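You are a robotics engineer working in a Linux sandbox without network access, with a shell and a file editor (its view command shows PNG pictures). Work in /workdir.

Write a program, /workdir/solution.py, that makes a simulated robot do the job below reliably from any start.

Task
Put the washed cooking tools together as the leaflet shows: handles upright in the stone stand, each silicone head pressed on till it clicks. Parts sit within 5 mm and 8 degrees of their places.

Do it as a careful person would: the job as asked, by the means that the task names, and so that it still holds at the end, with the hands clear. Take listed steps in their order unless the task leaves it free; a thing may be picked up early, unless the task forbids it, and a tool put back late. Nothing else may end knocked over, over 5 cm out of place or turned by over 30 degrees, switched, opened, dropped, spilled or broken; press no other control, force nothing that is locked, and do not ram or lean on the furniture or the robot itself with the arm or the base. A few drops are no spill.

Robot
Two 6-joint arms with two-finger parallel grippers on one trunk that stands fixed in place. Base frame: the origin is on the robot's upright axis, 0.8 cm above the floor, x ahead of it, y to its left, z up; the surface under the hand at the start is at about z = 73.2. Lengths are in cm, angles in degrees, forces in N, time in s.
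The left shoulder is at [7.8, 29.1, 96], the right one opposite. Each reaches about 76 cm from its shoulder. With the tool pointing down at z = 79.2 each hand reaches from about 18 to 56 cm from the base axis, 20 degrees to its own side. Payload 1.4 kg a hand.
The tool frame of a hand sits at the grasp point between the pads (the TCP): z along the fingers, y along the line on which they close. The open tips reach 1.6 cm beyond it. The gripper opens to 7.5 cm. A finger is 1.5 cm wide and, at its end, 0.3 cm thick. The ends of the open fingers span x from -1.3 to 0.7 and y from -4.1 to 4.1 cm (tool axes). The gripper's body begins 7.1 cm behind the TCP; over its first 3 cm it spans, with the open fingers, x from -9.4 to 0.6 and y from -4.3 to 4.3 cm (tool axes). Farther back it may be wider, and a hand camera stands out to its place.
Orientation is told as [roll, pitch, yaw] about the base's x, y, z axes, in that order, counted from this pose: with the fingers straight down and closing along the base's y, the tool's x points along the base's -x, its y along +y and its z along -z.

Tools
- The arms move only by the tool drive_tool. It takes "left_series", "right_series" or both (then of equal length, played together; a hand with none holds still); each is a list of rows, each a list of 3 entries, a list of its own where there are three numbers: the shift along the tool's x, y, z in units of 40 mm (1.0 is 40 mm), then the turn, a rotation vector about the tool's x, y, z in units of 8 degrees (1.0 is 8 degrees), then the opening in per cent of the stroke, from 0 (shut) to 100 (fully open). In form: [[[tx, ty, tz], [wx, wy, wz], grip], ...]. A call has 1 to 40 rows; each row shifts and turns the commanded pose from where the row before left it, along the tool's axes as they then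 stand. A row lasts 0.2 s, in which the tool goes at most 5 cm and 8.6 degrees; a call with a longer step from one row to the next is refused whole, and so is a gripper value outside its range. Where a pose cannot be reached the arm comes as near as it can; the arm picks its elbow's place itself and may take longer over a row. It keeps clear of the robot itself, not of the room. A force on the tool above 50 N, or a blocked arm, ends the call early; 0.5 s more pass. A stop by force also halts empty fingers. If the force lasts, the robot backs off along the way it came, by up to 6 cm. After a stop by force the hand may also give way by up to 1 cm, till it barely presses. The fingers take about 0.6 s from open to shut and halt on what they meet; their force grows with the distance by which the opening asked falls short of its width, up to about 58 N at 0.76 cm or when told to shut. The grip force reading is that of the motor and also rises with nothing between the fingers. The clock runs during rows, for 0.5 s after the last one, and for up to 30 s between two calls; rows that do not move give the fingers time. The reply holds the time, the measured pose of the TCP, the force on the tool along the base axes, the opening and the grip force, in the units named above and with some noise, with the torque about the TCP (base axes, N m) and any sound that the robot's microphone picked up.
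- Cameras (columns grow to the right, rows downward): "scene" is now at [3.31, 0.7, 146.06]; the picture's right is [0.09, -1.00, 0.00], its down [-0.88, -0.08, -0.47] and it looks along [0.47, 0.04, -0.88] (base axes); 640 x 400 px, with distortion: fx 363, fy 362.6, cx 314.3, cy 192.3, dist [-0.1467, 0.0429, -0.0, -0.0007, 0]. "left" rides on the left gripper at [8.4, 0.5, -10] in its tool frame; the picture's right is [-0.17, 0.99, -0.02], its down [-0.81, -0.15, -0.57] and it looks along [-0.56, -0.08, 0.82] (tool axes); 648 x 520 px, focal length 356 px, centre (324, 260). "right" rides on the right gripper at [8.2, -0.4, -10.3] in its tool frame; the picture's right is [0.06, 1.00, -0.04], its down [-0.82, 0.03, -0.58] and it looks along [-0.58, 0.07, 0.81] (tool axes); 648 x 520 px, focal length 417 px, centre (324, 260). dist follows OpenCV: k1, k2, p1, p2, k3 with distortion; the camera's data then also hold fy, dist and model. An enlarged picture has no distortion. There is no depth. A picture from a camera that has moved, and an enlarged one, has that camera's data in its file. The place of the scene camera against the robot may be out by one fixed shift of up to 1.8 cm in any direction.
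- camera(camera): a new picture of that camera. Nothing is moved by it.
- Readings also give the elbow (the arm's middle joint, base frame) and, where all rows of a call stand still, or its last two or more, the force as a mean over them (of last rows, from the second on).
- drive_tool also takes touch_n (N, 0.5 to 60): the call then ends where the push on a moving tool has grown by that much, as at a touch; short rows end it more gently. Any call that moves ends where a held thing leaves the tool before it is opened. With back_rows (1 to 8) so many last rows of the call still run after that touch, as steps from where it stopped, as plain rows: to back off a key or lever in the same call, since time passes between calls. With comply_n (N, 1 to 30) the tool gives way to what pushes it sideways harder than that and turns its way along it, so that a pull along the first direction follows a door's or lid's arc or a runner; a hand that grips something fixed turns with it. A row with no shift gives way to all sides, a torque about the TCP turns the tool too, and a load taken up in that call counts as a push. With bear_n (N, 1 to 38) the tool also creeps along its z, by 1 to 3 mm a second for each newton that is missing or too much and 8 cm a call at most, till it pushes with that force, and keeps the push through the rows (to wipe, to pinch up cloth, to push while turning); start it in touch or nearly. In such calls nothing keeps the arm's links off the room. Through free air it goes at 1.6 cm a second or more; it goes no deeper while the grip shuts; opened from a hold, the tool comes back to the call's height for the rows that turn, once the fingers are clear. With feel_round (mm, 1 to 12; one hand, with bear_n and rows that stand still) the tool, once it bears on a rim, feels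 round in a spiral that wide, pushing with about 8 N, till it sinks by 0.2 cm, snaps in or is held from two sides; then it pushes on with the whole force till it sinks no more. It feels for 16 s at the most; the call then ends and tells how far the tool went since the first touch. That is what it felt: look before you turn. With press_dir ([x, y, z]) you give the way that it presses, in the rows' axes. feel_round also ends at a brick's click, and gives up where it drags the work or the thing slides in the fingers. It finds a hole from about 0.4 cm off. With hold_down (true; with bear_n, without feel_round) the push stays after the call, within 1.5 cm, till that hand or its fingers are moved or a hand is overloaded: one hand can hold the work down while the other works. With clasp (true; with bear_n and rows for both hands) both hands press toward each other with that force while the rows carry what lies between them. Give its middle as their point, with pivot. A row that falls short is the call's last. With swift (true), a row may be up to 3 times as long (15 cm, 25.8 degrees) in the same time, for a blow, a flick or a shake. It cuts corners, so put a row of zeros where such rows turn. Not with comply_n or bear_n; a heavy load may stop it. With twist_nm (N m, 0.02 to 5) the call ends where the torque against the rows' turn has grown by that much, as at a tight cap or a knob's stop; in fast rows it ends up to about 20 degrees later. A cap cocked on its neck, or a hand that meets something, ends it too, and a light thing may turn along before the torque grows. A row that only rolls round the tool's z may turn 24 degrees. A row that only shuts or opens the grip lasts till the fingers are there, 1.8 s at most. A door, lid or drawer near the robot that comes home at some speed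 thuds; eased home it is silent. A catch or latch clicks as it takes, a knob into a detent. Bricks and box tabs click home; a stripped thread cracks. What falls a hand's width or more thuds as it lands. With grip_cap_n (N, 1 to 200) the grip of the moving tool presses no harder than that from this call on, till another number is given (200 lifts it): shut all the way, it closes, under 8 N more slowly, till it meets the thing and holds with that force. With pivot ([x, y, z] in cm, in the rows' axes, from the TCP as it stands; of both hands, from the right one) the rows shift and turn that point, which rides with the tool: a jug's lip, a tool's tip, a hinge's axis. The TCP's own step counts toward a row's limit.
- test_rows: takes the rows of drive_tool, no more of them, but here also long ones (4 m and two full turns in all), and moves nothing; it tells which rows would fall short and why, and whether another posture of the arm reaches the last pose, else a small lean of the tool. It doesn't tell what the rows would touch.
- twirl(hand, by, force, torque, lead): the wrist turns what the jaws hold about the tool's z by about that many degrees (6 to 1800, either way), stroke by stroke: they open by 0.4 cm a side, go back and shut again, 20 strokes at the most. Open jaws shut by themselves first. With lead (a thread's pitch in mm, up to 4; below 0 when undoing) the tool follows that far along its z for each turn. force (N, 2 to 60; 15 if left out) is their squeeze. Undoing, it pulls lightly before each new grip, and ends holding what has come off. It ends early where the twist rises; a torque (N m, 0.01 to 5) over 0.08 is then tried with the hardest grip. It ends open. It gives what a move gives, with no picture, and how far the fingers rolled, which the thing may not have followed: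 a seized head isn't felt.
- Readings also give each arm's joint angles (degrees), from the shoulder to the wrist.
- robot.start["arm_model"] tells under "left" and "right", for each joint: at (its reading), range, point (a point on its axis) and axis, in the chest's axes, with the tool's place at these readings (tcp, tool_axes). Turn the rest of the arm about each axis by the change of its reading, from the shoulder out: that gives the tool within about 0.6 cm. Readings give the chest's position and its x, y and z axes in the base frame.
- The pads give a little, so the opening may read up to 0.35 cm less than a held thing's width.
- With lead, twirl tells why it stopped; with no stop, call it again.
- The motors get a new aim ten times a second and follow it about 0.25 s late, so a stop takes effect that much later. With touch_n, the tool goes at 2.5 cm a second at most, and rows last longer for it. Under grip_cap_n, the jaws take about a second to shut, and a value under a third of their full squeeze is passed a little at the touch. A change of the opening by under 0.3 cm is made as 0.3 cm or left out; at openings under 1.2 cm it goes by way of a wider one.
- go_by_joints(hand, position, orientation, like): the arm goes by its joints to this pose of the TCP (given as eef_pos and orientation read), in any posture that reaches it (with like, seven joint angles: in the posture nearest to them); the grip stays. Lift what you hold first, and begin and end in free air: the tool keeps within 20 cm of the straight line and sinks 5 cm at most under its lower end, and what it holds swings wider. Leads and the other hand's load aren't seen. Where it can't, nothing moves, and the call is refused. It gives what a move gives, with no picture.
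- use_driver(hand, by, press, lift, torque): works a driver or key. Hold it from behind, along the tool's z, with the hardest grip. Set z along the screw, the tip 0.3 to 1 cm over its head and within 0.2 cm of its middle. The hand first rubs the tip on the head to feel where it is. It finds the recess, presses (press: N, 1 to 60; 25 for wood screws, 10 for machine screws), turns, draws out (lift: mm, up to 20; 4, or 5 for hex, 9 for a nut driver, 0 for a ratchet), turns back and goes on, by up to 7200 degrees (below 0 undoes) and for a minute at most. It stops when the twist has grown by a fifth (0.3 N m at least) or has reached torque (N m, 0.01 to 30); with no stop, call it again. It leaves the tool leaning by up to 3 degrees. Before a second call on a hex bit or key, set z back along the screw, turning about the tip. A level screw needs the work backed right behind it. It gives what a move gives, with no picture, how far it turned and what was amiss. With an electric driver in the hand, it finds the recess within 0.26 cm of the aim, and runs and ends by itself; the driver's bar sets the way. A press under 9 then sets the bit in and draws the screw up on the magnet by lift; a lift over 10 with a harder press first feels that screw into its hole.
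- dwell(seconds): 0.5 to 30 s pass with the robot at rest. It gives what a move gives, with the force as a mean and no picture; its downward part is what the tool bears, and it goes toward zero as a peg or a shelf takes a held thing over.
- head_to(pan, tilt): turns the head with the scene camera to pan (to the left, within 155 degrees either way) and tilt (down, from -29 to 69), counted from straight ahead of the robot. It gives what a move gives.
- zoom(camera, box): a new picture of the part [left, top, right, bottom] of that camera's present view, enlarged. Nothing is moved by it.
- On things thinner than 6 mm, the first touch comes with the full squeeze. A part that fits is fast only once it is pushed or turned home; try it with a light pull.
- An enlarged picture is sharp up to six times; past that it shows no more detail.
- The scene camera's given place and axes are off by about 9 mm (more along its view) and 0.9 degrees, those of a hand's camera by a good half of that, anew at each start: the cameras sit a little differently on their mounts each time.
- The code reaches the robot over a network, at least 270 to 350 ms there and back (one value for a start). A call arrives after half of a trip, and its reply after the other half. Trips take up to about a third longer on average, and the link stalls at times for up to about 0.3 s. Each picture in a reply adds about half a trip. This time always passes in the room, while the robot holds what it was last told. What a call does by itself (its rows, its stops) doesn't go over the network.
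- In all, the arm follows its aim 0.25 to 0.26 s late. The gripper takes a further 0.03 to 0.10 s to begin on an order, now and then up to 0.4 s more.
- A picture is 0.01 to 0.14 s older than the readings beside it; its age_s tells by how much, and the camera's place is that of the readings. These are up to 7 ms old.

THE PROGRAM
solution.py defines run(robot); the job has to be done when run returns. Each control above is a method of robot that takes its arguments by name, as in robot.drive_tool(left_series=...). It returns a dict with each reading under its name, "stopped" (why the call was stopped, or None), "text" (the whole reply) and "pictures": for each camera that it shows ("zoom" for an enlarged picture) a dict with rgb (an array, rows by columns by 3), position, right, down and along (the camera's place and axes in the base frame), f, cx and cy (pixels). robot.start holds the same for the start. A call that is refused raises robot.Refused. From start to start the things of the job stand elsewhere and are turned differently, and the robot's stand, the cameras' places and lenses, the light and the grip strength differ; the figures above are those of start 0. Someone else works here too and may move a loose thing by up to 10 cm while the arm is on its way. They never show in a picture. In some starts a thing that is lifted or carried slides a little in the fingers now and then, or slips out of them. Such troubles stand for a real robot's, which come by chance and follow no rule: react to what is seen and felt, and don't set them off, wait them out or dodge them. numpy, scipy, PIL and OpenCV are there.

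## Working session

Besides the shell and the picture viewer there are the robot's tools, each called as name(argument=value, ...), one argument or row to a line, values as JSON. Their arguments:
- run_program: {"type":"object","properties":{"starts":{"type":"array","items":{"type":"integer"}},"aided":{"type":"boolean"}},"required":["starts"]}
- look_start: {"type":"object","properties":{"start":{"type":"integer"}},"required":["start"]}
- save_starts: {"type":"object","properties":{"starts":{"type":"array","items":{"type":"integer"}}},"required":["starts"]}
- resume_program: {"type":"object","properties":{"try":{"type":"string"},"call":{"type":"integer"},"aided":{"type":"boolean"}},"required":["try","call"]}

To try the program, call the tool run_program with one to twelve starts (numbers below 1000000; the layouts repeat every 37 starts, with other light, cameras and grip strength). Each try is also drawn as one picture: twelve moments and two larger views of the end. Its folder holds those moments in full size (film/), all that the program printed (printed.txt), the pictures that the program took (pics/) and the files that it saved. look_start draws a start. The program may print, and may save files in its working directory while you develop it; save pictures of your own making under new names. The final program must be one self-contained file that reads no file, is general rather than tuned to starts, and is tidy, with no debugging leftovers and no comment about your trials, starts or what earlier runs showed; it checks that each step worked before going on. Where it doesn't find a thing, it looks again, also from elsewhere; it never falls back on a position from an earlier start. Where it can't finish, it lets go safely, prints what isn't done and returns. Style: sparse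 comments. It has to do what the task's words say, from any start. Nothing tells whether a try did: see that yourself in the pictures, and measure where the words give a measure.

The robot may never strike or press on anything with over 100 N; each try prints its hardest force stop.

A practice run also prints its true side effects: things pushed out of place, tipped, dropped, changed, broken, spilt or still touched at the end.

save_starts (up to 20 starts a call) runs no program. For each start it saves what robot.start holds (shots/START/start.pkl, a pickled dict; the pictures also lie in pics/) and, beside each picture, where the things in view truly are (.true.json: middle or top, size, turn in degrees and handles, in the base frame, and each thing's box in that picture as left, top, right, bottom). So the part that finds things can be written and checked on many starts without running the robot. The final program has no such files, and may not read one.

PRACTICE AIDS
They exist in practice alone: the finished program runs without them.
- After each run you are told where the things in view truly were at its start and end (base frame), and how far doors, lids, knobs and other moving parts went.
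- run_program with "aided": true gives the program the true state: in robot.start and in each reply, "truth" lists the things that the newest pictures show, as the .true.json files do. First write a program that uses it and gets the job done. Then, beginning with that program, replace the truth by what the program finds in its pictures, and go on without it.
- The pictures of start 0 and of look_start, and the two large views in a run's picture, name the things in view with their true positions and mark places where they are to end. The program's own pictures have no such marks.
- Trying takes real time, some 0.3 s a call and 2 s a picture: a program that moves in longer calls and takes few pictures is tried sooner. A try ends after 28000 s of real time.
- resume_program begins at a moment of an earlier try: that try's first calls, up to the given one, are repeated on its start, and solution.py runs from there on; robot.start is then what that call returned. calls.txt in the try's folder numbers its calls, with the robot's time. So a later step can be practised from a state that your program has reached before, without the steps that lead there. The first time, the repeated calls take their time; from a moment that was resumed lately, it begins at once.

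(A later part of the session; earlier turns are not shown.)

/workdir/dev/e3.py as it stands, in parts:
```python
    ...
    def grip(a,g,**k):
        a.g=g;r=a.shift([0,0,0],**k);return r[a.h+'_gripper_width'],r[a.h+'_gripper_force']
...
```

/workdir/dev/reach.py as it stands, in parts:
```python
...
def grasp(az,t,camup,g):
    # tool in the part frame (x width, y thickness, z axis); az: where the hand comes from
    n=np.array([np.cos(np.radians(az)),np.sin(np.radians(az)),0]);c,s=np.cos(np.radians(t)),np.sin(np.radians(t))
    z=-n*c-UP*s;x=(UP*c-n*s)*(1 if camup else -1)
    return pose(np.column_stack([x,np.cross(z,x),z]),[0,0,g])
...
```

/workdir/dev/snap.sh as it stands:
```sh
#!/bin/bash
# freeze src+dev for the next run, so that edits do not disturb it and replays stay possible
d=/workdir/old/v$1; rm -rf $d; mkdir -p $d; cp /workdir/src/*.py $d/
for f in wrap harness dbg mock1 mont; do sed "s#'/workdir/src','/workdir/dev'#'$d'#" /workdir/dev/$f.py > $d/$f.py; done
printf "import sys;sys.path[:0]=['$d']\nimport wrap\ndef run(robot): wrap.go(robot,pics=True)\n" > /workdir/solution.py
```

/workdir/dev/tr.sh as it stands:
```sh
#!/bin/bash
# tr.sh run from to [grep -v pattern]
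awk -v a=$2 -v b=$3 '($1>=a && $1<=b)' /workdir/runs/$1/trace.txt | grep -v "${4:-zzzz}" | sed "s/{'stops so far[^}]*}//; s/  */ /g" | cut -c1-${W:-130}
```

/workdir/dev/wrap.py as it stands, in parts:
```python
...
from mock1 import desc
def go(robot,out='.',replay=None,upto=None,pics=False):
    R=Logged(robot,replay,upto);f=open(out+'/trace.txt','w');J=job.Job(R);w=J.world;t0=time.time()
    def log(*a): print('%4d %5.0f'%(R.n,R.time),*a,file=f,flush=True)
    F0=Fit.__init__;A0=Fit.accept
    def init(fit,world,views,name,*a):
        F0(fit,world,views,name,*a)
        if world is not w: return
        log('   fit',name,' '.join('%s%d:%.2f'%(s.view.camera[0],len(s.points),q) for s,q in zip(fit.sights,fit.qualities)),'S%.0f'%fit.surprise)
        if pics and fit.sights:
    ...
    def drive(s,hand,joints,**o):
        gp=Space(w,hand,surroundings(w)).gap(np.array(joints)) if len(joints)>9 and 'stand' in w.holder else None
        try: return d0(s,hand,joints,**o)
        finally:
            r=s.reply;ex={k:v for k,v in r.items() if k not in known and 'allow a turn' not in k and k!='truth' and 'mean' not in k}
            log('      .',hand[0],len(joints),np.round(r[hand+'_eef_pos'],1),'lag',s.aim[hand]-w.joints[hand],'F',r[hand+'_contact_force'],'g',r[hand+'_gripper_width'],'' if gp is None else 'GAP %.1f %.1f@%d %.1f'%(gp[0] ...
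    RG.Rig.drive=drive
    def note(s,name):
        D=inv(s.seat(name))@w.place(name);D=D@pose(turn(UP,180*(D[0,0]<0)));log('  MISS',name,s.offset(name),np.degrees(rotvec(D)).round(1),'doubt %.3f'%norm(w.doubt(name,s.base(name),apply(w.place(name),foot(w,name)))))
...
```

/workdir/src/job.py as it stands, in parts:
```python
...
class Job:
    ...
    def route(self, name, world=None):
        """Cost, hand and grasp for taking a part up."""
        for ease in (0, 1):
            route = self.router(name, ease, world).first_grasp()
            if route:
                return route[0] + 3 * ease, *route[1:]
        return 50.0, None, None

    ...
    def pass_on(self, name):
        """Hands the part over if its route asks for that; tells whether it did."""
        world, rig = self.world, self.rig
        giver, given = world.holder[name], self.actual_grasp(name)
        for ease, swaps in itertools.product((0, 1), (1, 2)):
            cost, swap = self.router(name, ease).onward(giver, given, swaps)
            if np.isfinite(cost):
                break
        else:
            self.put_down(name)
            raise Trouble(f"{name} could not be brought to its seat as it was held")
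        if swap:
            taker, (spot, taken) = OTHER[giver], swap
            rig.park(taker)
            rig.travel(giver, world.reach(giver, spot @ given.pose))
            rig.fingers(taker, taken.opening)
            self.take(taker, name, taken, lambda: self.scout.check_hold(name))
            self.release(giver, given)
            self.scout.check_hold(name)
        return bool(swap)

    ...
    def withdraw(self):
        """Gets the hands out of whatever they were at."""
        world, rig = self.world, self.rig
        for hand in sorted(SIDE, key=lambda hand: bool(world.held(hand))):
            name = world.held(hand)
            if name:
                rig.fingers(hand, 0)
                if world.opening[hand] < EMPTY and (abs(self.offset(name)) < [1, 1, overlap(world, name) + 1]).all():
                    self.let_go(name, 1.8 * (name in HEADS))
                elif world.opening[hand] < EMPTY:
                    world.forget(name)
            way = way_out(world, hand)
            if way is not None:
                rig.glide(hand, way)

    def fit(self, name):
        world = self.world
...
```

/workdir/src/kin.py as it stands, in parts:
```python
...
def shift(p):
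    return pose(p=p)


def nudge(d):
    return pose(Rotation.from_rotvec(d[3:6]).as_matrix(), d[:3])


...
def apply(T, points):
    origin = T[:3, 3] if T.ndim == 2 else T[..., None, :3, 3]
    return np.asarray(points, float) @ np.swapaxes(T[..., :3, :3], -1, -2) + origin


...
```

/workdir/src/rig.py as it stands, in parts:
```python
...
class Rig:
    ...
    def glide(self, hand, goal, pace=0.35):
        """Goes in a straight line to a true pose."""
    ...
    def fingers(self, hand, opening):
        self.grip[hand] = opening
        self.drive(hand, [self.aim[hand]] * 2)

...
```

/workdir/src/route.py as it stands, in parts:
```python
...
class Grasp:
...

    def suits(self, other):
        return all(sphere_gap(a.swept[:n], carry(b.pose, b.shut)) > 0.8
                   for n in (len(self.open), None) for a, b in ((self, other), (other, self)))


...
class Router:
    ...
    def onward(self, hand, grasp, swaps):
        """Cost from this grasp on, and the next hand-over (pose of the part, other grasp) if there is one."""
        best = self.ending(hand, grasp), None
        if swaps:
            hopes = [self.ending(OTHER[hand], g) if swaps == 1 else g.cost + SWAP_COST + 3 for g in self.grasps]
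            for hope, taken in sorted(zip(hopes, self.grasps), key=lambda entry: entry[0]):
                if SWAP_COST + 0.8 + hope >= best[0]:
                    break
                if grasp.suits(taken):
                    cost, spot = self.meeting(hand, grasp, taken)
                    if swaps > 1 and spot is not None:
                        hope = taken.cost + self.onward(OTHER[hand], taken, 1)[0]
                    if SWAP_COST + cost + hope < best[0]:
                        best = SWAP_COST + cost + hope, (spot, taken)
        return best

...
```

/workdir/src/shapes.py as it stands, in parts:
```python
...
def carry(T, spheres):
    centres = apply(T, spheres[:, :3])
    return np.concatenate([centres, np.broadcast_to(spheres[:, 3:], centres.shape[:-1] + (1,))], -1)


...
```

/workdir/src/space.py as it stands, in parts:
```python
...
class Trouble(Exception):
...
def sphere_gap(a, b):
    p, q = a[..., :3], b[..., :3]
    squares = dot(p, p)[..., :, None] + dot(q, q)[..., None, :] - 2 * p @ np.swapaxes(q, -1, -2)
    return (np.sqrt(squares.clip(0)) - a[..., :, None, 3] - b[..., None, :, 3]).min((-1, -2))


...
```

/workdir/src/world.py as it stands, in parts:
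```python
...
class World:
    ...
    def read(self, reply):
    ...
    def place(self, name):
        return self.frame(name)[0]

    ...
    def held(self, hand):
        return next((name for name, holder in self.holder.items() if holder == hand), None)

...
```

View /workdir/view/m.jpg

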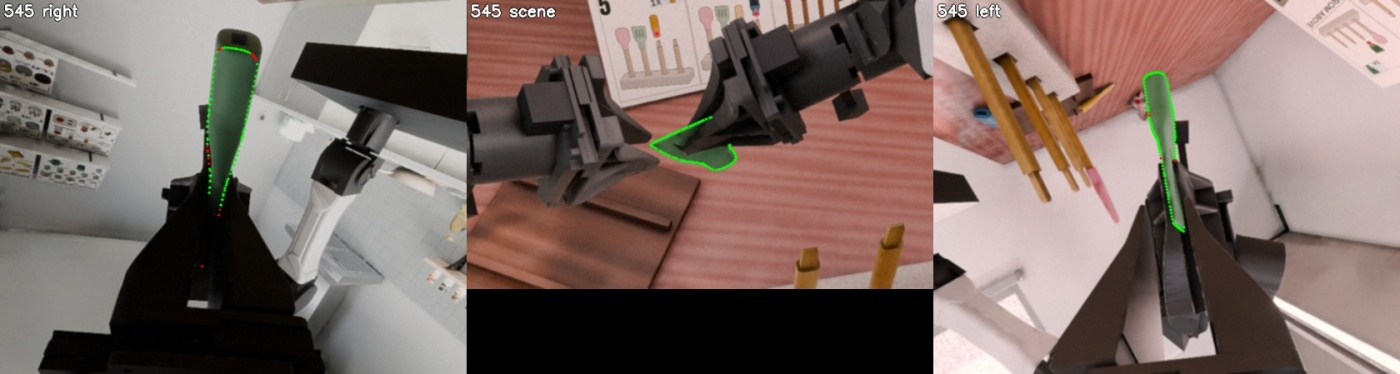

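```bash
cd /workdir && python - <<'E'
def sub(f,a,b):
    p=f'/workdir/src/{f}.py';s=open(p).read();assert s.count(a)==1,(f,a,s.count(a));open(p,'w').write(s.replace(a,b))
sub('route','''    def suits(self, other):
        return all(sphere_gap(a.swept[:n], carry(b.pose, b.shut)) > 0.8
''','''    def suits(self, other, gap):
        return all(sphere_gap(a.swept[:n], carry(b.pose, b.shut)) > gap
''')
sub('route','if grasp.suits(taken):','if grasp.suits(taken, 1.3 - 0.5 * self.ease):')
sub('job','for ease, swaps in itertools.product((0, 1), (1, 2)):','for ease, swaps in ((0, 1), (0.7, 1), (0, 2), (1, 2), (1.4, 2)):')
sub('job','''        for ease in (0, 1):
            route''','''        for ease in (0, 1, 1.4):
            route''')
E
export OMP_NUM_THREADS=1 && (python dev/mock2.py 0 1 2 3 4 5 6 7 8 9 > view/a.txt & python dev/mock2.py 10 11 12 13 14 15 16 17 18 19 > view/b.txt; wait); cat view/a.txt view/b.txt | awk '/stand/{printf "\n%s:",$1;next}{printf " %s",$1} /FAIL|!/{printf "*"}' | tr '\n' ' ';  (timeout 450 python dev/mc.py 0 100 > view/mc_a.txt & timeout 450 python dev/mc.py 100 200 > view/mc_b.txt; wait); cat view/mc_[ab].txt | wc -l; grep -h 'FAIL\|!' view/mc_[ab].txt
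```

```text
 0: 21.9 14.4 1: 22.4 21.2 2: 12.7 16.3 3: 17.7 19.6 4: 29.2 24.4 5: 16.0 19.4 6: 24.4 16.2 7: 18.1 19.7 8: 23.1 23.3 9: 27.0 23.0 10: 21.7 24.9 11: 19.4 19.1 12: 21.6 18.8 13: 29.4 16.0 14: 22.4 23.3 15: 21.4 17.3 16: 15.8 16.8 17: 18.5 18.5 18: 15.8 15.3 19: 17.2 17.7200
42 L1 [57.  5.] dir 68 dz -0.29 near 2.5 21s y! 10.1 L:w4.7/60u>w0.8/75d
61 L8 [50. 29.] dir -172 dz 0.16 near 1.1 28s han FAIL(0,[np.int64(58), np.int64(54)])
148 L1 [62. 25.] dir 130 dz -0.10 near 0.3 7s g! 6.9 L:w1.1/45u
149 L6 [44. 45.] dir -19 dz 0.14 near 1.0 14s h! 6.6 L:w2.1/120u>t14.6/60d
167 L15 [32. 34.] dir 117 dz 0.01 near 1.0 22s h! 3.4 L:w15.4/60d
171 L15 [36. 35.] dir 105 dz 0.05 near 1.0 20s h! 3.4 L:w15.4/60d
173 L16 [49. 34.] dir 32 dz 0.15 near 1.0 27s han FAIL(0,[np.int64(14), np.int64(16)])
```

```bash
cd /workdir && python - <<'E'
def sub(f,a,b):
    p=f'/workdir/src/{f}.py';s=open(p).read();assert s.count(a)==1,(f,a,s.count(a));open(p,'w').write(s.replace(a,b))
sub('job','''            if way is not None:
                rig.glide(hand, way)
''','''            if way is not None:
                with contextlib.suppress(Trouble):
                    rig.glide(hand, way)
''')
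E
for f in runs/021_start*/trace.txt; do echo $f $(awk '/LET_GO/{w=1} /LEAN/{l=$0} /MISS/{if(w){match(l,/\[.*\]/);printf "%s",substr(l,RSTART,RLENGTH)};w=0}' $f | sed 's/  */ /g; s/\[ /[/g; s/ \]/]/g'); done;  W=150 dev/tr.sh 021_start18 0 900 | grep "TAKE\|TROUBLE\|SEARCH"; W=150 dev/tr.sh 021_start39 0 900 | grep "TROUBLE\|SEARCH"
```

```text
runs/021_start15/trace.txt [-0.1 0.3][0.1 0.2][-0. -0.][-0.4 -0.2][0. 0.2][-0.1 0.6][-0.2 -0.1][-0.2 -0.2]
runs/021_start16/trace.txt [0.1 -0.][0. -0.3][0.3 0.][0. -0.2][-0.2 -0.2][-0.2 0.1][0.1 0.2][0. -0.3]
runs/021_start17/trace.txt [0. 0.3][-0. 0.2][0.1 0.2][0.1 0.4][0. 0.1][-0.2 0.2][-0. 0.1][-0.2 0.2]
runs/021_start18/trace.txt [0.2 0.2][0.1 0.2][0. -0.2][-0. 0.5][-0.2 0.3][-0.1 0.3][-0.2 0.4][-0.1 0.3]
runs/021_start19/trace.txt [0. -0.][-0.2 0.][-0.1 -0.][0.1 -0.3][-0.4 -0.1][0. -0.1]
runs/021_start38/trace.txt [-0.1 0.6][0.2 0.6][0. 0.6][-0.2 0.3][0.1 0.7][0.1 0.9][-0.2 0.8][-0. 0.]
runs/021_start39/trace.txt [0.1 0.1][-0.1 -0.1][-0. -0.1][-0.1 -0.1][0.3 -0.1][0.4 -0.][0.4 0.][0.1 -0.2]
runs/021_start40/trace.txt [-0. -0.3][0. -0.2][0. 0.1][-0.1 0.2][-0.1 0.2][-0.6 0.3][-0.1 0.1]
 106 298 TAKE left handle 3 w3.5/90d
 123 323 TAKE right handle 3 t12.0/30d
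 177 426 TAKE left handle 1 w6.5/90d
 195 451 TAKE right handle 1 t14.6/30d
 248 555 TAKE left handle 2 w12.7/75d
 297 619 TROUBLE not where it was: handle 4
 315 645 TAKE left handle 4 w3.5/90d
 333 669 TAKE right handle 4 t14.6/15d
 386 742 TAKE right pink t6.7/45d
 462 842 TAKE right green t5.7/30d
 541 939 TAKE right yellow w0.8/120d
 560 960 SEARCH_HAND yellow
 564 967 TROUBLE yellow has slid in the fingers
 572 987 TAKE left yellow w4.7/30d
 600 1028 TROUBLE yellow has slid in the fingers
 609 1043 TAKE right yellow w0.9/135d
 633 1080 TAKE left yellow w7.3/45d
 711 1180 TAKE right blue w0.8/135d
 730 1206 TAKE left blue w6.4/45d
 284 450 SEARCH_HAND handle 4
 289 461 TROUBLE handle 4 has slid in the fingers
```

```bash
cd /workdir && python - <<'E'
p='/workdir/dev/wrap.py';s=open(p).read()
s=s.replace("def go(robot,out='.',replay=None,upto=None,pics=False):","def go(robot,out='.',replay=None,upto=None,pics=False):")
s=s.replace("    def note(s,name):","""    if 'truth' in R.start:
        g=np.random.default_rng(int(abs(R.start['left_eef_pos'][0])*100+abs(R.start['right_eef_pos'][1])*1e4));drops=[0];lean=[0]
        def faulty(s,hand,joints,**o):
            n=w.held(hand)
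            if n and sys._getframe(2).f_code.co_name=='travel' and len(joints)>6 and drops[0]<(2 if n in HANDLES else 5) and g.random()<.3:
                drops[0]+=1;drive(s,hand,joints[:g.integers(2,len(joints))],**o);log('INJECT drop',n,w.place(n)[:3,3]);print('drop',n,w.place(n)[:3,3].round())
                s.fingers(hand,min(7.5,w.opening[hand]+3.5));s.fingers(hand,s.grip[hand]);s.fingers(hand,0);raise Trouble('dropped')
            return drive(s,hand,joints,**o)
        RG.Rig.drive=faulty;su=job.Job.stand_up
        def stand_up(s,name):
            su(s,name)
            if name in HEADS and not lean[0] and g.random()<.4:
                lean[0]=1;h=w.holder[name];log('INJECT lean',name);print('lean',name);butt=apply(w.place('stand'),(SHAPES['stand'].holes[s.hole[name]]-UP*HOLE_DEPTH)*w.scale)
                s.rig.glide(h,nudge(np.r_[butt,w.place('stand')[:3,0]*g.choice([-.065,.065])])@shift(-butt)@w.place(h))
        job.Job.stand_up=stand_up
    def note(s,name):""")
open(p,'w').write(s)
E
dev/snap.sh 022
```

```text
(no output)
```

run_program(
  starts=[40,19,15,41,42,43,44,45],
  aided=true,
)

```text
start 40: the program ran to its end; ended at 1172 s after 736 calls; force stops 0; side effects: none; picture: runs/022_start40/film.png
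truly, at the start (base frame, cm): stone utensil stand middle [44.3, 7.9, 76.3], turned 25.0 degrees; beech handle middle [45.5, 44.1, 77.0], turned -72.0 degrees; beech handle middle [48.0, 40.0, 77.0], turned -69.0 degrees; beech handle middle [50.6, 35.1, 77.0], turned -64.0 degrees; beech handle middle [51.5, 31.1, 77.0], turned -62.0 degrees; pink spatula head middle [52.4, -22.1, 80.3], turned 115.0 degrees; green turner head middle [38.8, -19.3, 80.4], turned -68.0 degrees; yellow scraper head middle [43.6, -11.9, 75.9], turned -104.0 degrees; blue brush head middle [57.5, -27.1, 75.5], turned -156.0 degrees; ribbed drying board middle [48.8, 37.0, 75.3], turned -62.0 degrees; pegged drying board middle [44.7, -21.8, 75.6], turned -68.0 degrees
truly, at the end (base frame, cm): stone utensil stand middle [44.3, 7.9, 76.3], turned 25.0 degrees; beech handle middle [54.0, 12.5, 84.4], turned -153.0 degrees; beech handle middle [41.1, 6.3, 84.4], turned -155.0 degrees; beech handle middle [47.6, 9.5, 84.4], turned -155.0 degrees; beech handle middle [34.5, 3.2, 84.4], turned -155.0 degrees; pink spatula head middle [54.0, 12.5, 95.9], turned 26.0 degrees; green turner head middle [47.6, 9.5, 96.0], turned 25.0 degrees; yellow scraper head middle [41.0, 6.3, 95.9], turned -156.0 degrees; blue brush head middle [34.5, 3.1, 95.4], turned -153.0 degrees; ribbed drying board middle [48.8, 37.1, 75.3], turned -62.0 degrees; pegged drying board middle [44.8, -21.7, 75.6], turned -68.0 degrees
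Setback: pink has slid in the fingers
drop yellow [ 39.   9. 103.]
Setback: dropped
drop yellow [ 61.  18. 110.]
Setback: dropped
lean yellow
All four tools are put together.
calls 736 pics 270 robot 1169.1 real 1573 cpu 107

start 19: the program ran to its end; ended at 1671 s after 951 calls; force stops 0; side effects: none; picture: runs/022_start19/film.png
truly, at the start (base frame, cm): stone utensil stand middle [43.3, 0.2, 76.1], turned 13.0 degrees; beech handle middle [42.8, 49.4, 77.0], turned -108.0 degrees; beech handle middle [40.0, 45.0, 77.0], turned -111.0 degrees; beech handle middle [39.0, 41.1, 77.0], turned -114.0 degrees; beech handle middle [35.9, 35.8, 77.0], turned -117.0 degrees; pink spatula head middle [42.5, -31.6, 79.8], turned 125.0 degrees; green turner head middle [33.4, -25.4, 79.9], turned -69.0 degrees; yellow scraper head middle [43.8, -23.6, 75.8], turned 119.0 degrees; blue brush head middle [31.7, -31.3, 76.0], turned -91.0 degrees; pegged drying board middle [38.8, -27.8, 75.4], turned -69.0 degrees; ribbed drying board middle [39.6, 42.8, 75.3], turned -111.0 degrees; leaflet middle [74.5, -4.7, 87.4], turned -87.0 degrees
truly, at the end (base frame, cm): stone utensil stand middle [43.3, 0.2, 76.1], turned 13.0 degrees; beech handle middle [40.0, -0.5, 83.6], turned -167.0 degrees; beech handle middle [46.5, 1.0, 83.6], turned -167.0 degrees; beech handle middle [33.5, -2.0, 83.6], turned -167.0 degrees; beech handle middle [53.0, 2.9, 83.7], turned 13.0 degrees; pink spatula head middle [33.5, -2.0, 94.4], turned -166.0 degrees; green turner head middle [40.0, -0.5, 94.4], turned 13.0 degrees; yellow scraper head middle [46.6, 1.0, 94.4], turned -168.0 degrees; blue brush head middle [43.5, -5.3, 74.8], turned 102.0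 degrees; ribbed drying board middle [39.6, 42.8, 75.3], turned -111.0 degrees; pegged drying board middle [38.8, -27.8, 75.4], turned -68.0 degrees
drop handle 1 [45. 27. 87.]
Setback: dropped
drop handle 1 [49. 24. 88.]
Setback: dropped
drop green [40. -6. 95.]
Setback: dropped
Setback: not where it was: stand
lean green
drop blue [53.  3. 97.]
Setback: dropped
drop blue [45. -7. 92.]
Setback: dropped
Setback: no way to take blue to its seat
Setback: no way to take blue to its seat
Setback: no way to take blue to its seat
Setback: no way to take blue to its seat
Setback: no way to take blue to its seat
Setback: no way to take blue to its seat
Setback: no way to take blue to its seat
Setback: no way to take blue to its seat
Not fitted: blue
calls 951 pics 415 robot 1669.9 real 2372 cpu 581

start 15: the program ran to its end; ended at 1837 s after 1079 calls; force stops 0; side effects: none; picture: runs/022_start15/film.png
truly, at the start (base frame, cm): stone utensil stand middle [40.6, 6.0, 75.3], turned 88.0 degrees; beech handle middle [39.0, 46.3, 76.0], turned -75.0 degrees; beech handle middle [39.7, 40.9, 76.0], turned -72.0 degrees; beech handle middle [40.4, 36.0, 76.0], turned -76.0 degrees; beech handle middle [41.8, 31.9, 76.0], turned -68.0 degrees; pink spatula head middle [45.8, -26.1, 79.4], turned 97.0 degrees; green turner head middle [38.2, -16.4, 79.4], turned -91.0 degrees; yellow scraper head middle [50.1, -27.7, 75.0], turned -53.0 degrees; blue brush head middle [37.1, -31.3, 74.7], turned 82.0 degrees; pegged drying board middle [42.6, -21.1, 74.6], turned -91.0 degrees; ribbed drying board middle [40.8, 38.8, 74.3], turned -72.0 degrees
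truly, at the end (base frame, cm): stone utensil stand middle [40.6, 6.0, 75.3], turned 88.0 degrees; beech handle middle [40.9, 16.8, 83.5], turned 89.0 degrees; beech handle middle [40.4, -5.0, 83.5], turned 88.0 degrees; beech handle middle [40.7, 9.6, 83.5], turned -90.0 degrees; beech handle middle [40.5, 2.4, 83.5], turned -92.0 degrees; pink spatula head middle [40.4, -5.0, 95.2], turned 87.0 degrees; green turner head middle [40.5, 2.4, 95.2], turned -91.0 degrees; yellow scraper head middle [40.7, 9.6, 95.1], turned -90.0 degrees; blue brush head middle [41.0, 16.8, 94.6], turned -90.0 degrees; ribbed drying board middle [40.8, 38.8, 74.3], turned -72.0 degrees; pegged drying board middle [42.8, -21.2, 74.6], turned -91.0 degrees
Setback: stopped in row 7 (left hand): the held thing left the tool
drop handle 1 [51. 13. 91.]
Setback: dropped
drop handle 3 [51.  9. 90.]
Setback: dropped
Setback: stopped in row 7 (left hand): the held thing left the tool
Setback: not where it was: handle 4
Setback: the left arm does not reach
lean pink
drop blue [ 42. -25.  87.]
Setback: dropped
All four tools are put together.
calls 1079 pics 425 robot 1834.6 real 2216 cpu 199

start 41: the program ran to its end; ended at 1356 s after 896 calls; force stops 0; side effects: none; picture: runs/022_start41/film.png
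truly, at the start (base frame, cm): stone utensil stand middle [48.3, 9.3, 76.5], turned -35.0 degrees; beech handle middle [51.5, 52.4, 77.1], turned -103.0 degrees; beech handle middle [49.7, 47.5, 77.1], turned -111.0 degrees; beech handle middle [48.4, 41.8, 77.1], turned -112.0 degrees; beech handle middle [44.3, 37.5, 77.1], turned -108.0 degrees; pink spatula head middle [46.6, -28.1, 80.7], turned 55.0 degrees; green turner head middle [44.8, -15.0, 80.7], turned -127.0 degrees; yellow scraper head middle [44.1, -24.8, 76.2], turned -43.0 degrees; blue brush head middle [39.3, -16.8, 76.2], turned -127.0 degrees; pegged drying board middle [45.7, -21.5, 75.8], turned -127.0 degrees; ribbed drying board middle [48.1, 45.8, 75.4], turned -110.0 degrees
truly, at the end (base frame, cm): stone utensil stand middle [48.3, 9.3, 76.5], turned -35.0 degrees; beech handle middle [51.3, 7.2, 84.9], turned -38.0 degrees; beech handle middle [57.4, 2.9, 84.9], turned 145.0 degrees; beech handle middle [45.1, 11.4, 84.9], turned 145.0 degrees; beech handle middle [39.0, 15.7, 84.9], turned -38.0 degrees; pink spatula head middle [57.4, 2.9, 96.9], turned 146.0 degrees; green turner head middle [51.3, 7.2, 97.0], turned -38.0 degrees; yellow scraper head middle [45.1, 11.4, 96.9], turned 146.0 degrees; blue brush head middle [39.0, 15.7, 96.3], turned 142.0 degrees; ribbed drying board middle [48.1, 45.8, 75.4], turned -110.0 degrees; pegged drying board middle [46.0, -21.5, 75.8], turned -127.0 degrees
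drop handle 3 [52. 24. 88.]
Setback: dropped
drop handle 4 [52. 22. 91.]
Setback: dropped
drop pink [ 52. -20.  89.]
Setback: dropped
drop pink [ 52. -14.  87.]
Setback: dropped
lean yellow
All four tools are put together.
calls 896 pics 336 robot 1354.3 real 1765 cpu 110

start 42: the program ran to its end; ended at 1439 s after 981 calls; force stops 0; side effects: none; picture: runs/022_start42/film.png
truly, at the start (base frame, cm): stone utensil stand middle [43.9, 14.2, 75.8], turned 171.0 degrees; beech handle middle [46.3, 56.3, 76.5], turned -96.0 degrees; beech handle middle [41.7, 52.8, 76.4], turned -105.0 degrees; beech handle middle [43.7, 47.0, 76.5], turned -99.0 degrees; beech handle middle [43.5, 41.2, 76.5], turned -92.0 degrees; pink spatula head middle [52.8, -18.2, 79.6], turned 89.0 degrees; green turner head middle [42.8, -11.3, 79.6], turned -93.0 degrees; yellow scraper head middle [47.5, -11.2, 75.5], turned -39.0 degrees; blue brush head middle [37.3, -16.6, 75.1], turned 99.0 degrees; pegged drying board middle [46.9, -15.8, 75.1], turned -93.0 degrees; ribbed drying board middle [44.6, 50.2, 74.9], turned -101.0 degrees
truly, at the end (base frame, cm): stone utensil stand middle [43.9, 14.2, 75.8], turned 171.0 degrees; beech handle middle [40.5, 14.8, 83.4], turned 171.0 degrees; beech handle middle [54.0, 12.6, 83.4], turned 171.0 degrees; beech handle middle [33.8, 15.8, 83.4], turned -8.0 degrees; beech handle middle [47.3, 13.6, 83.4], turned 171.0 degrees; pink spatula head middle [33.8, 15.7, 94.4], turned -8.0 degrees; green turner head middle [40.5, 14.8, 94.4], turned -8.0 degrees; yellow scraper head middle [47.3, 13.6, 94.4], turned -7.0 degrees; blue brush head middle [54.0, 12.6, 93.8], turned 173.0 degrees; ribbed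 drying board middle [44.6, 50.2, 74.9], turned -101.0 degrees; pegged drying board middle [47.5, -15.2, 75.1], turned -91.0 degrees
drop handle 2 [50. 18. 98.]
Setback: dropped
drop handle 2 [61. 22. 82.]
Setback: dropped
Setback: handle 2 has slid in the fingers
drop pink [ 52. -11.  87.]
Setback: dropped
drop pink [46. -7. 91.]
Setback: dropped
Setback: the grip on pink did not take
lean pink
drop green [42.  8. 97.]
Setback: dropped
All four tools are put together.
calls 981 pics 378 robot 1436.8 real 1936 cpu 124

start 43: the program ran to its end; ended at 1818 s after 1193 calls; force stops 0; side effects: none; picture: runs/022_start43/film.png
truly, at the start (base frame, cm): stone utensil stand middle [43.6, 13.3, 75.8], turned 74.0 degrees; beech handle middle [45.1, 50.0, 76.7], turned -88.0 degrees; beech handle middle [45.9, 46.4, 76.7], turned 98.0 degrees; beech handle middle [46.6, 41.6, 76.7], turned 98.0 degrees; beech handle middle [47.4, 35.8, 76.7], turned 90.0 degrees; pink spatula head middle [52.2, -18.0, 79.7], turned -91.0 degrees; green turner head middle [40.2, -12.5, 79.8], turned -76.0 degrees; yellow scraper head middle [45.2, -8.9, 75.5], turned 13.0 degrees; blue brush head middle [36.7, -17.9, 75.3], turned 155.0 degrees; pegged drying board middle [45.5, -15.7, 75.1], turned -76.0 degrees; ribbed drying board middle [46.7, 44.0, 74.9], turned -82.0 degrees; leaflet middle [73.6, 22.2, 87.0], turned -86.0 degrees
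truly, at the end (base frame, cm): stone utensil stand middle [43.6, 13.3, 75.8], turned 74.0 degrees; beech handle middle [40.7, 3.2, 83.7], turned 77.0 degrees; beech handle middle [44.5, 16.7, 83.7], turned -106.0 degrees; beech handle middle [46.4, 23.4, 83.7], turned -106.0 degrees; beech handle middle [42.7, 9.9, 83.7], turned -107.0 degrees; pink spatula head middle [40.7, 3.2, 95.0], turned -103.0 degrees; green turner head middle [42.7, 9.9, 95.0], turned -111.0 degrees; yellow scraper head middle [44.5, 16.7, 94.9], turned -107.0 degrees; blue brush head middle [46.5, 23.4, 94.4], turned -106.0 degrees; ribbed drying board middle [46.7, 44.0, 74.9], turned -82.0 degrees; pegged drying board middle [45.5, -15.7, 75.1], turned -76.0 degrees
drop handle 4 [49.  7. 90.]
Setback: dropped
drop handle 4 [61.  4. 90.]
Setback: dropped
Setback: the left arm does not reach
Setback: the left arm does not reach
Setback: the left arm does not reach
Setback: the left arm does not reach
Setback: the fingers met something short of handle 4
drop green [ 41. -10.  87.]
Setback: dropped
drop green [ 42.   9. 100.]
Setback: dropped
Setback: green has slid in the fingers
Setback: green has slid in the fingers
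drop green [40. 19. 96.]
Setback: dropped
Setback: no good hold on green yet
lean yellow
All four tools are put together.
calls 1193 pics 466 robot 1815.9 real 2430 cpu 224

start 44: the program ran to its end; ended at 1193 s after 728 calls; force stops 0; side effects: none; picture: runs/022_start44/film.png
truly, at the start (base frame, cm): stone utensil stand middle [45.3, -2.0, 76.6], turned 24.0 degrees; beech handle middle [46.0, 46.0, 77.5], turned -109.0 degrees; beech handle middle [44.8, 40.7, 77.5], turned 74.0 degrees; beech handle middle [46.1, 34.7, 77.5], turned 64.0 degrees; beech handle middle [41.6, 29.4, 77.5], turned 60.0 degrees; pink spatula head middle [36.6, -35.5, 80.5], turned 54.0 degrees; green turner head middle [33.7, -26.2, 80.5], turned -113.0 degrees; yellow scraper head middle [41.8, -25.4, 76.3], turned -143.0 degrees; blue brush head middle [26.9, -36.1, 76.5], turned -126.0 degrees; ribbed drying board middle [44.6, 38.0, 75.8], turned -106.0 degrees; pegged drying board middle [36.0, -31.8, 76.0], turned -113.0 degrees
truly, at the end (base frame, cm): stone utensil stand middle [45.3, -2.0, 76.6], turned 24.0 degrees; beech handle middle [42.1, -3.4, 84.4], turned -156.0 degrees; beech handle middle [35.8, -6.2, 84.4], turned -157.0 degrees; beech handle middle [55.0, 1.8, 84.4], turned -156.0 degrees; beech handle middle [48.4, -0.7, 84.4], turned -156.0 degrees; pink spatula head middle [55.2, 1.2, 95.4], turned 25.0 degrees; green turner head middle [19.1, -42.7, 75.4], turned -68.0 degrees; yellow scraper head middle [42.9, -23.8, 75.7], turned -118.0 degrees; blue brush head middle [26.1, -37.5, 76.1], turned -118.0 degrees; pegged drying board middle [36.0, -31.8, 76.0], turned -113.0 degrees; ribbed drying board middle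 [44.6, 38.0, 75.8], turned -106.0 degrees; checked napkin middle [62.3, -57.6, 76.7], its own corners [[69.3, -56.4, 75.6], [64.9, -64.9, 74.7], [55.7, -56.9, 74.7], [64.8, -46.7, 75.0]], 17% lying open
drop handle 3 [42.  3. 87.]
Setback: dropped
drop handle 4 [48. 17. 84.]
Setback: dropped
lean pink
drop green [ 43. -20.  91.]
Setback: dropped
Setback: stopped in row 2 (right hand): the held thing left the tool
Setback: not where it was: green
Setback: green is not in sight
Setback: the right arm falls short
Setback: the right arm falls short
Setback: the right arm falls short
Setback: the right arm falls short
Setback: the right arm falls short
Setback: the right arm falls short
Not fitted: green, yellow, blue
calls 728 pics 319 robot 1192.5 real 1392 cpu 165

start 45: the program ran to its end; ended at 1512 s after 990 calls; force stops 0; side effects: none; picture: runs/022_start45/film.png
truly, at the start (base frame, cm): stone utensil stand middle [50.2, -0.3, 75.8], turned 161.0 degrees; beech handle middle [46.2, 46.4, 76.7], turned -80.0 degrees; beech handle middle [47.6, 41.0, 76.7], turned -80.0 degrees; beech handle middle [47.0, 37.0, 76.7], turned -74.0 degrees; beech handle middle [49.5, 29.5, 76.7], turned -91.0 degrees; pink spatula head middle [55.7, -33.0, 79.6], turned 116.0 degrees; green turner head middle [45.6, -24.2, 79.6], turned -76.0 degrees; yellow scraper head middle [48.8, -20.7, 75.4], turned -87.0 degrees; blue brush head middle [42.5, -34.2, 75.0], turned 22.0 degrees; ribbed drying board middle [47.4, 38.2, 74.9], turned -75.0 degrees; pegged drying board middle [50.7, -27.4, 75.1], turned -76.0 degrees
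truly, at the end (base frame, cm): stone utensil stand middle [50.2, -0.3, 75.8], turned 161.0 degrees; beech handle middle [59.9, -3.6, 83.4], turned 161.0 degrees; beech handle middle [46.9, 0.8, 83.4], turned 161.0 degrees; beech handle middle [40.5, 3.0, 83.4], turned -19.0 degrees; beech handle middle [53.4, -1.4, 83.4], turned 162.0 degrees; pink spatula head middle [40.5, 3.0, 94.4], turned 161.0 degrees; green turner head middle [46.9, 0.8, 94.5], turned -20.0 degrees; yellow scraper head middle [53.4, -1.4, 94.3], turned 163.0 degrees; blue brush head middle [59.9, -3.6, 93.9], turned 163.0 degrees; ribbed drying board middle [47.4, 38.2, 74.9], turned -75.0 degrees; pegged drying board middle [50.8, -27.5, 75.1], turned -77.0 degrees
Setback: handle 3 has slid in the fingers
Setback: stopped in row 7 (left hand): the held thing left the tool
drop handle 2 [40.  7. 90.]
Setback: dropped
drop handle 1 [51. 28. 83.]
Setback: dropped
lean pink
drop green [ 46. -24.  86.]
Setback: dropped
Setback: green has slid in the fingers
drop green [ 50.   6. 102.]
Setback: dropped
drop yellow [ 45.  -6. 102.]
Setback: dropped
All four tools are put together.
calls 990 pics 390 robot 1509.2 real 2011 cpu 117
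```

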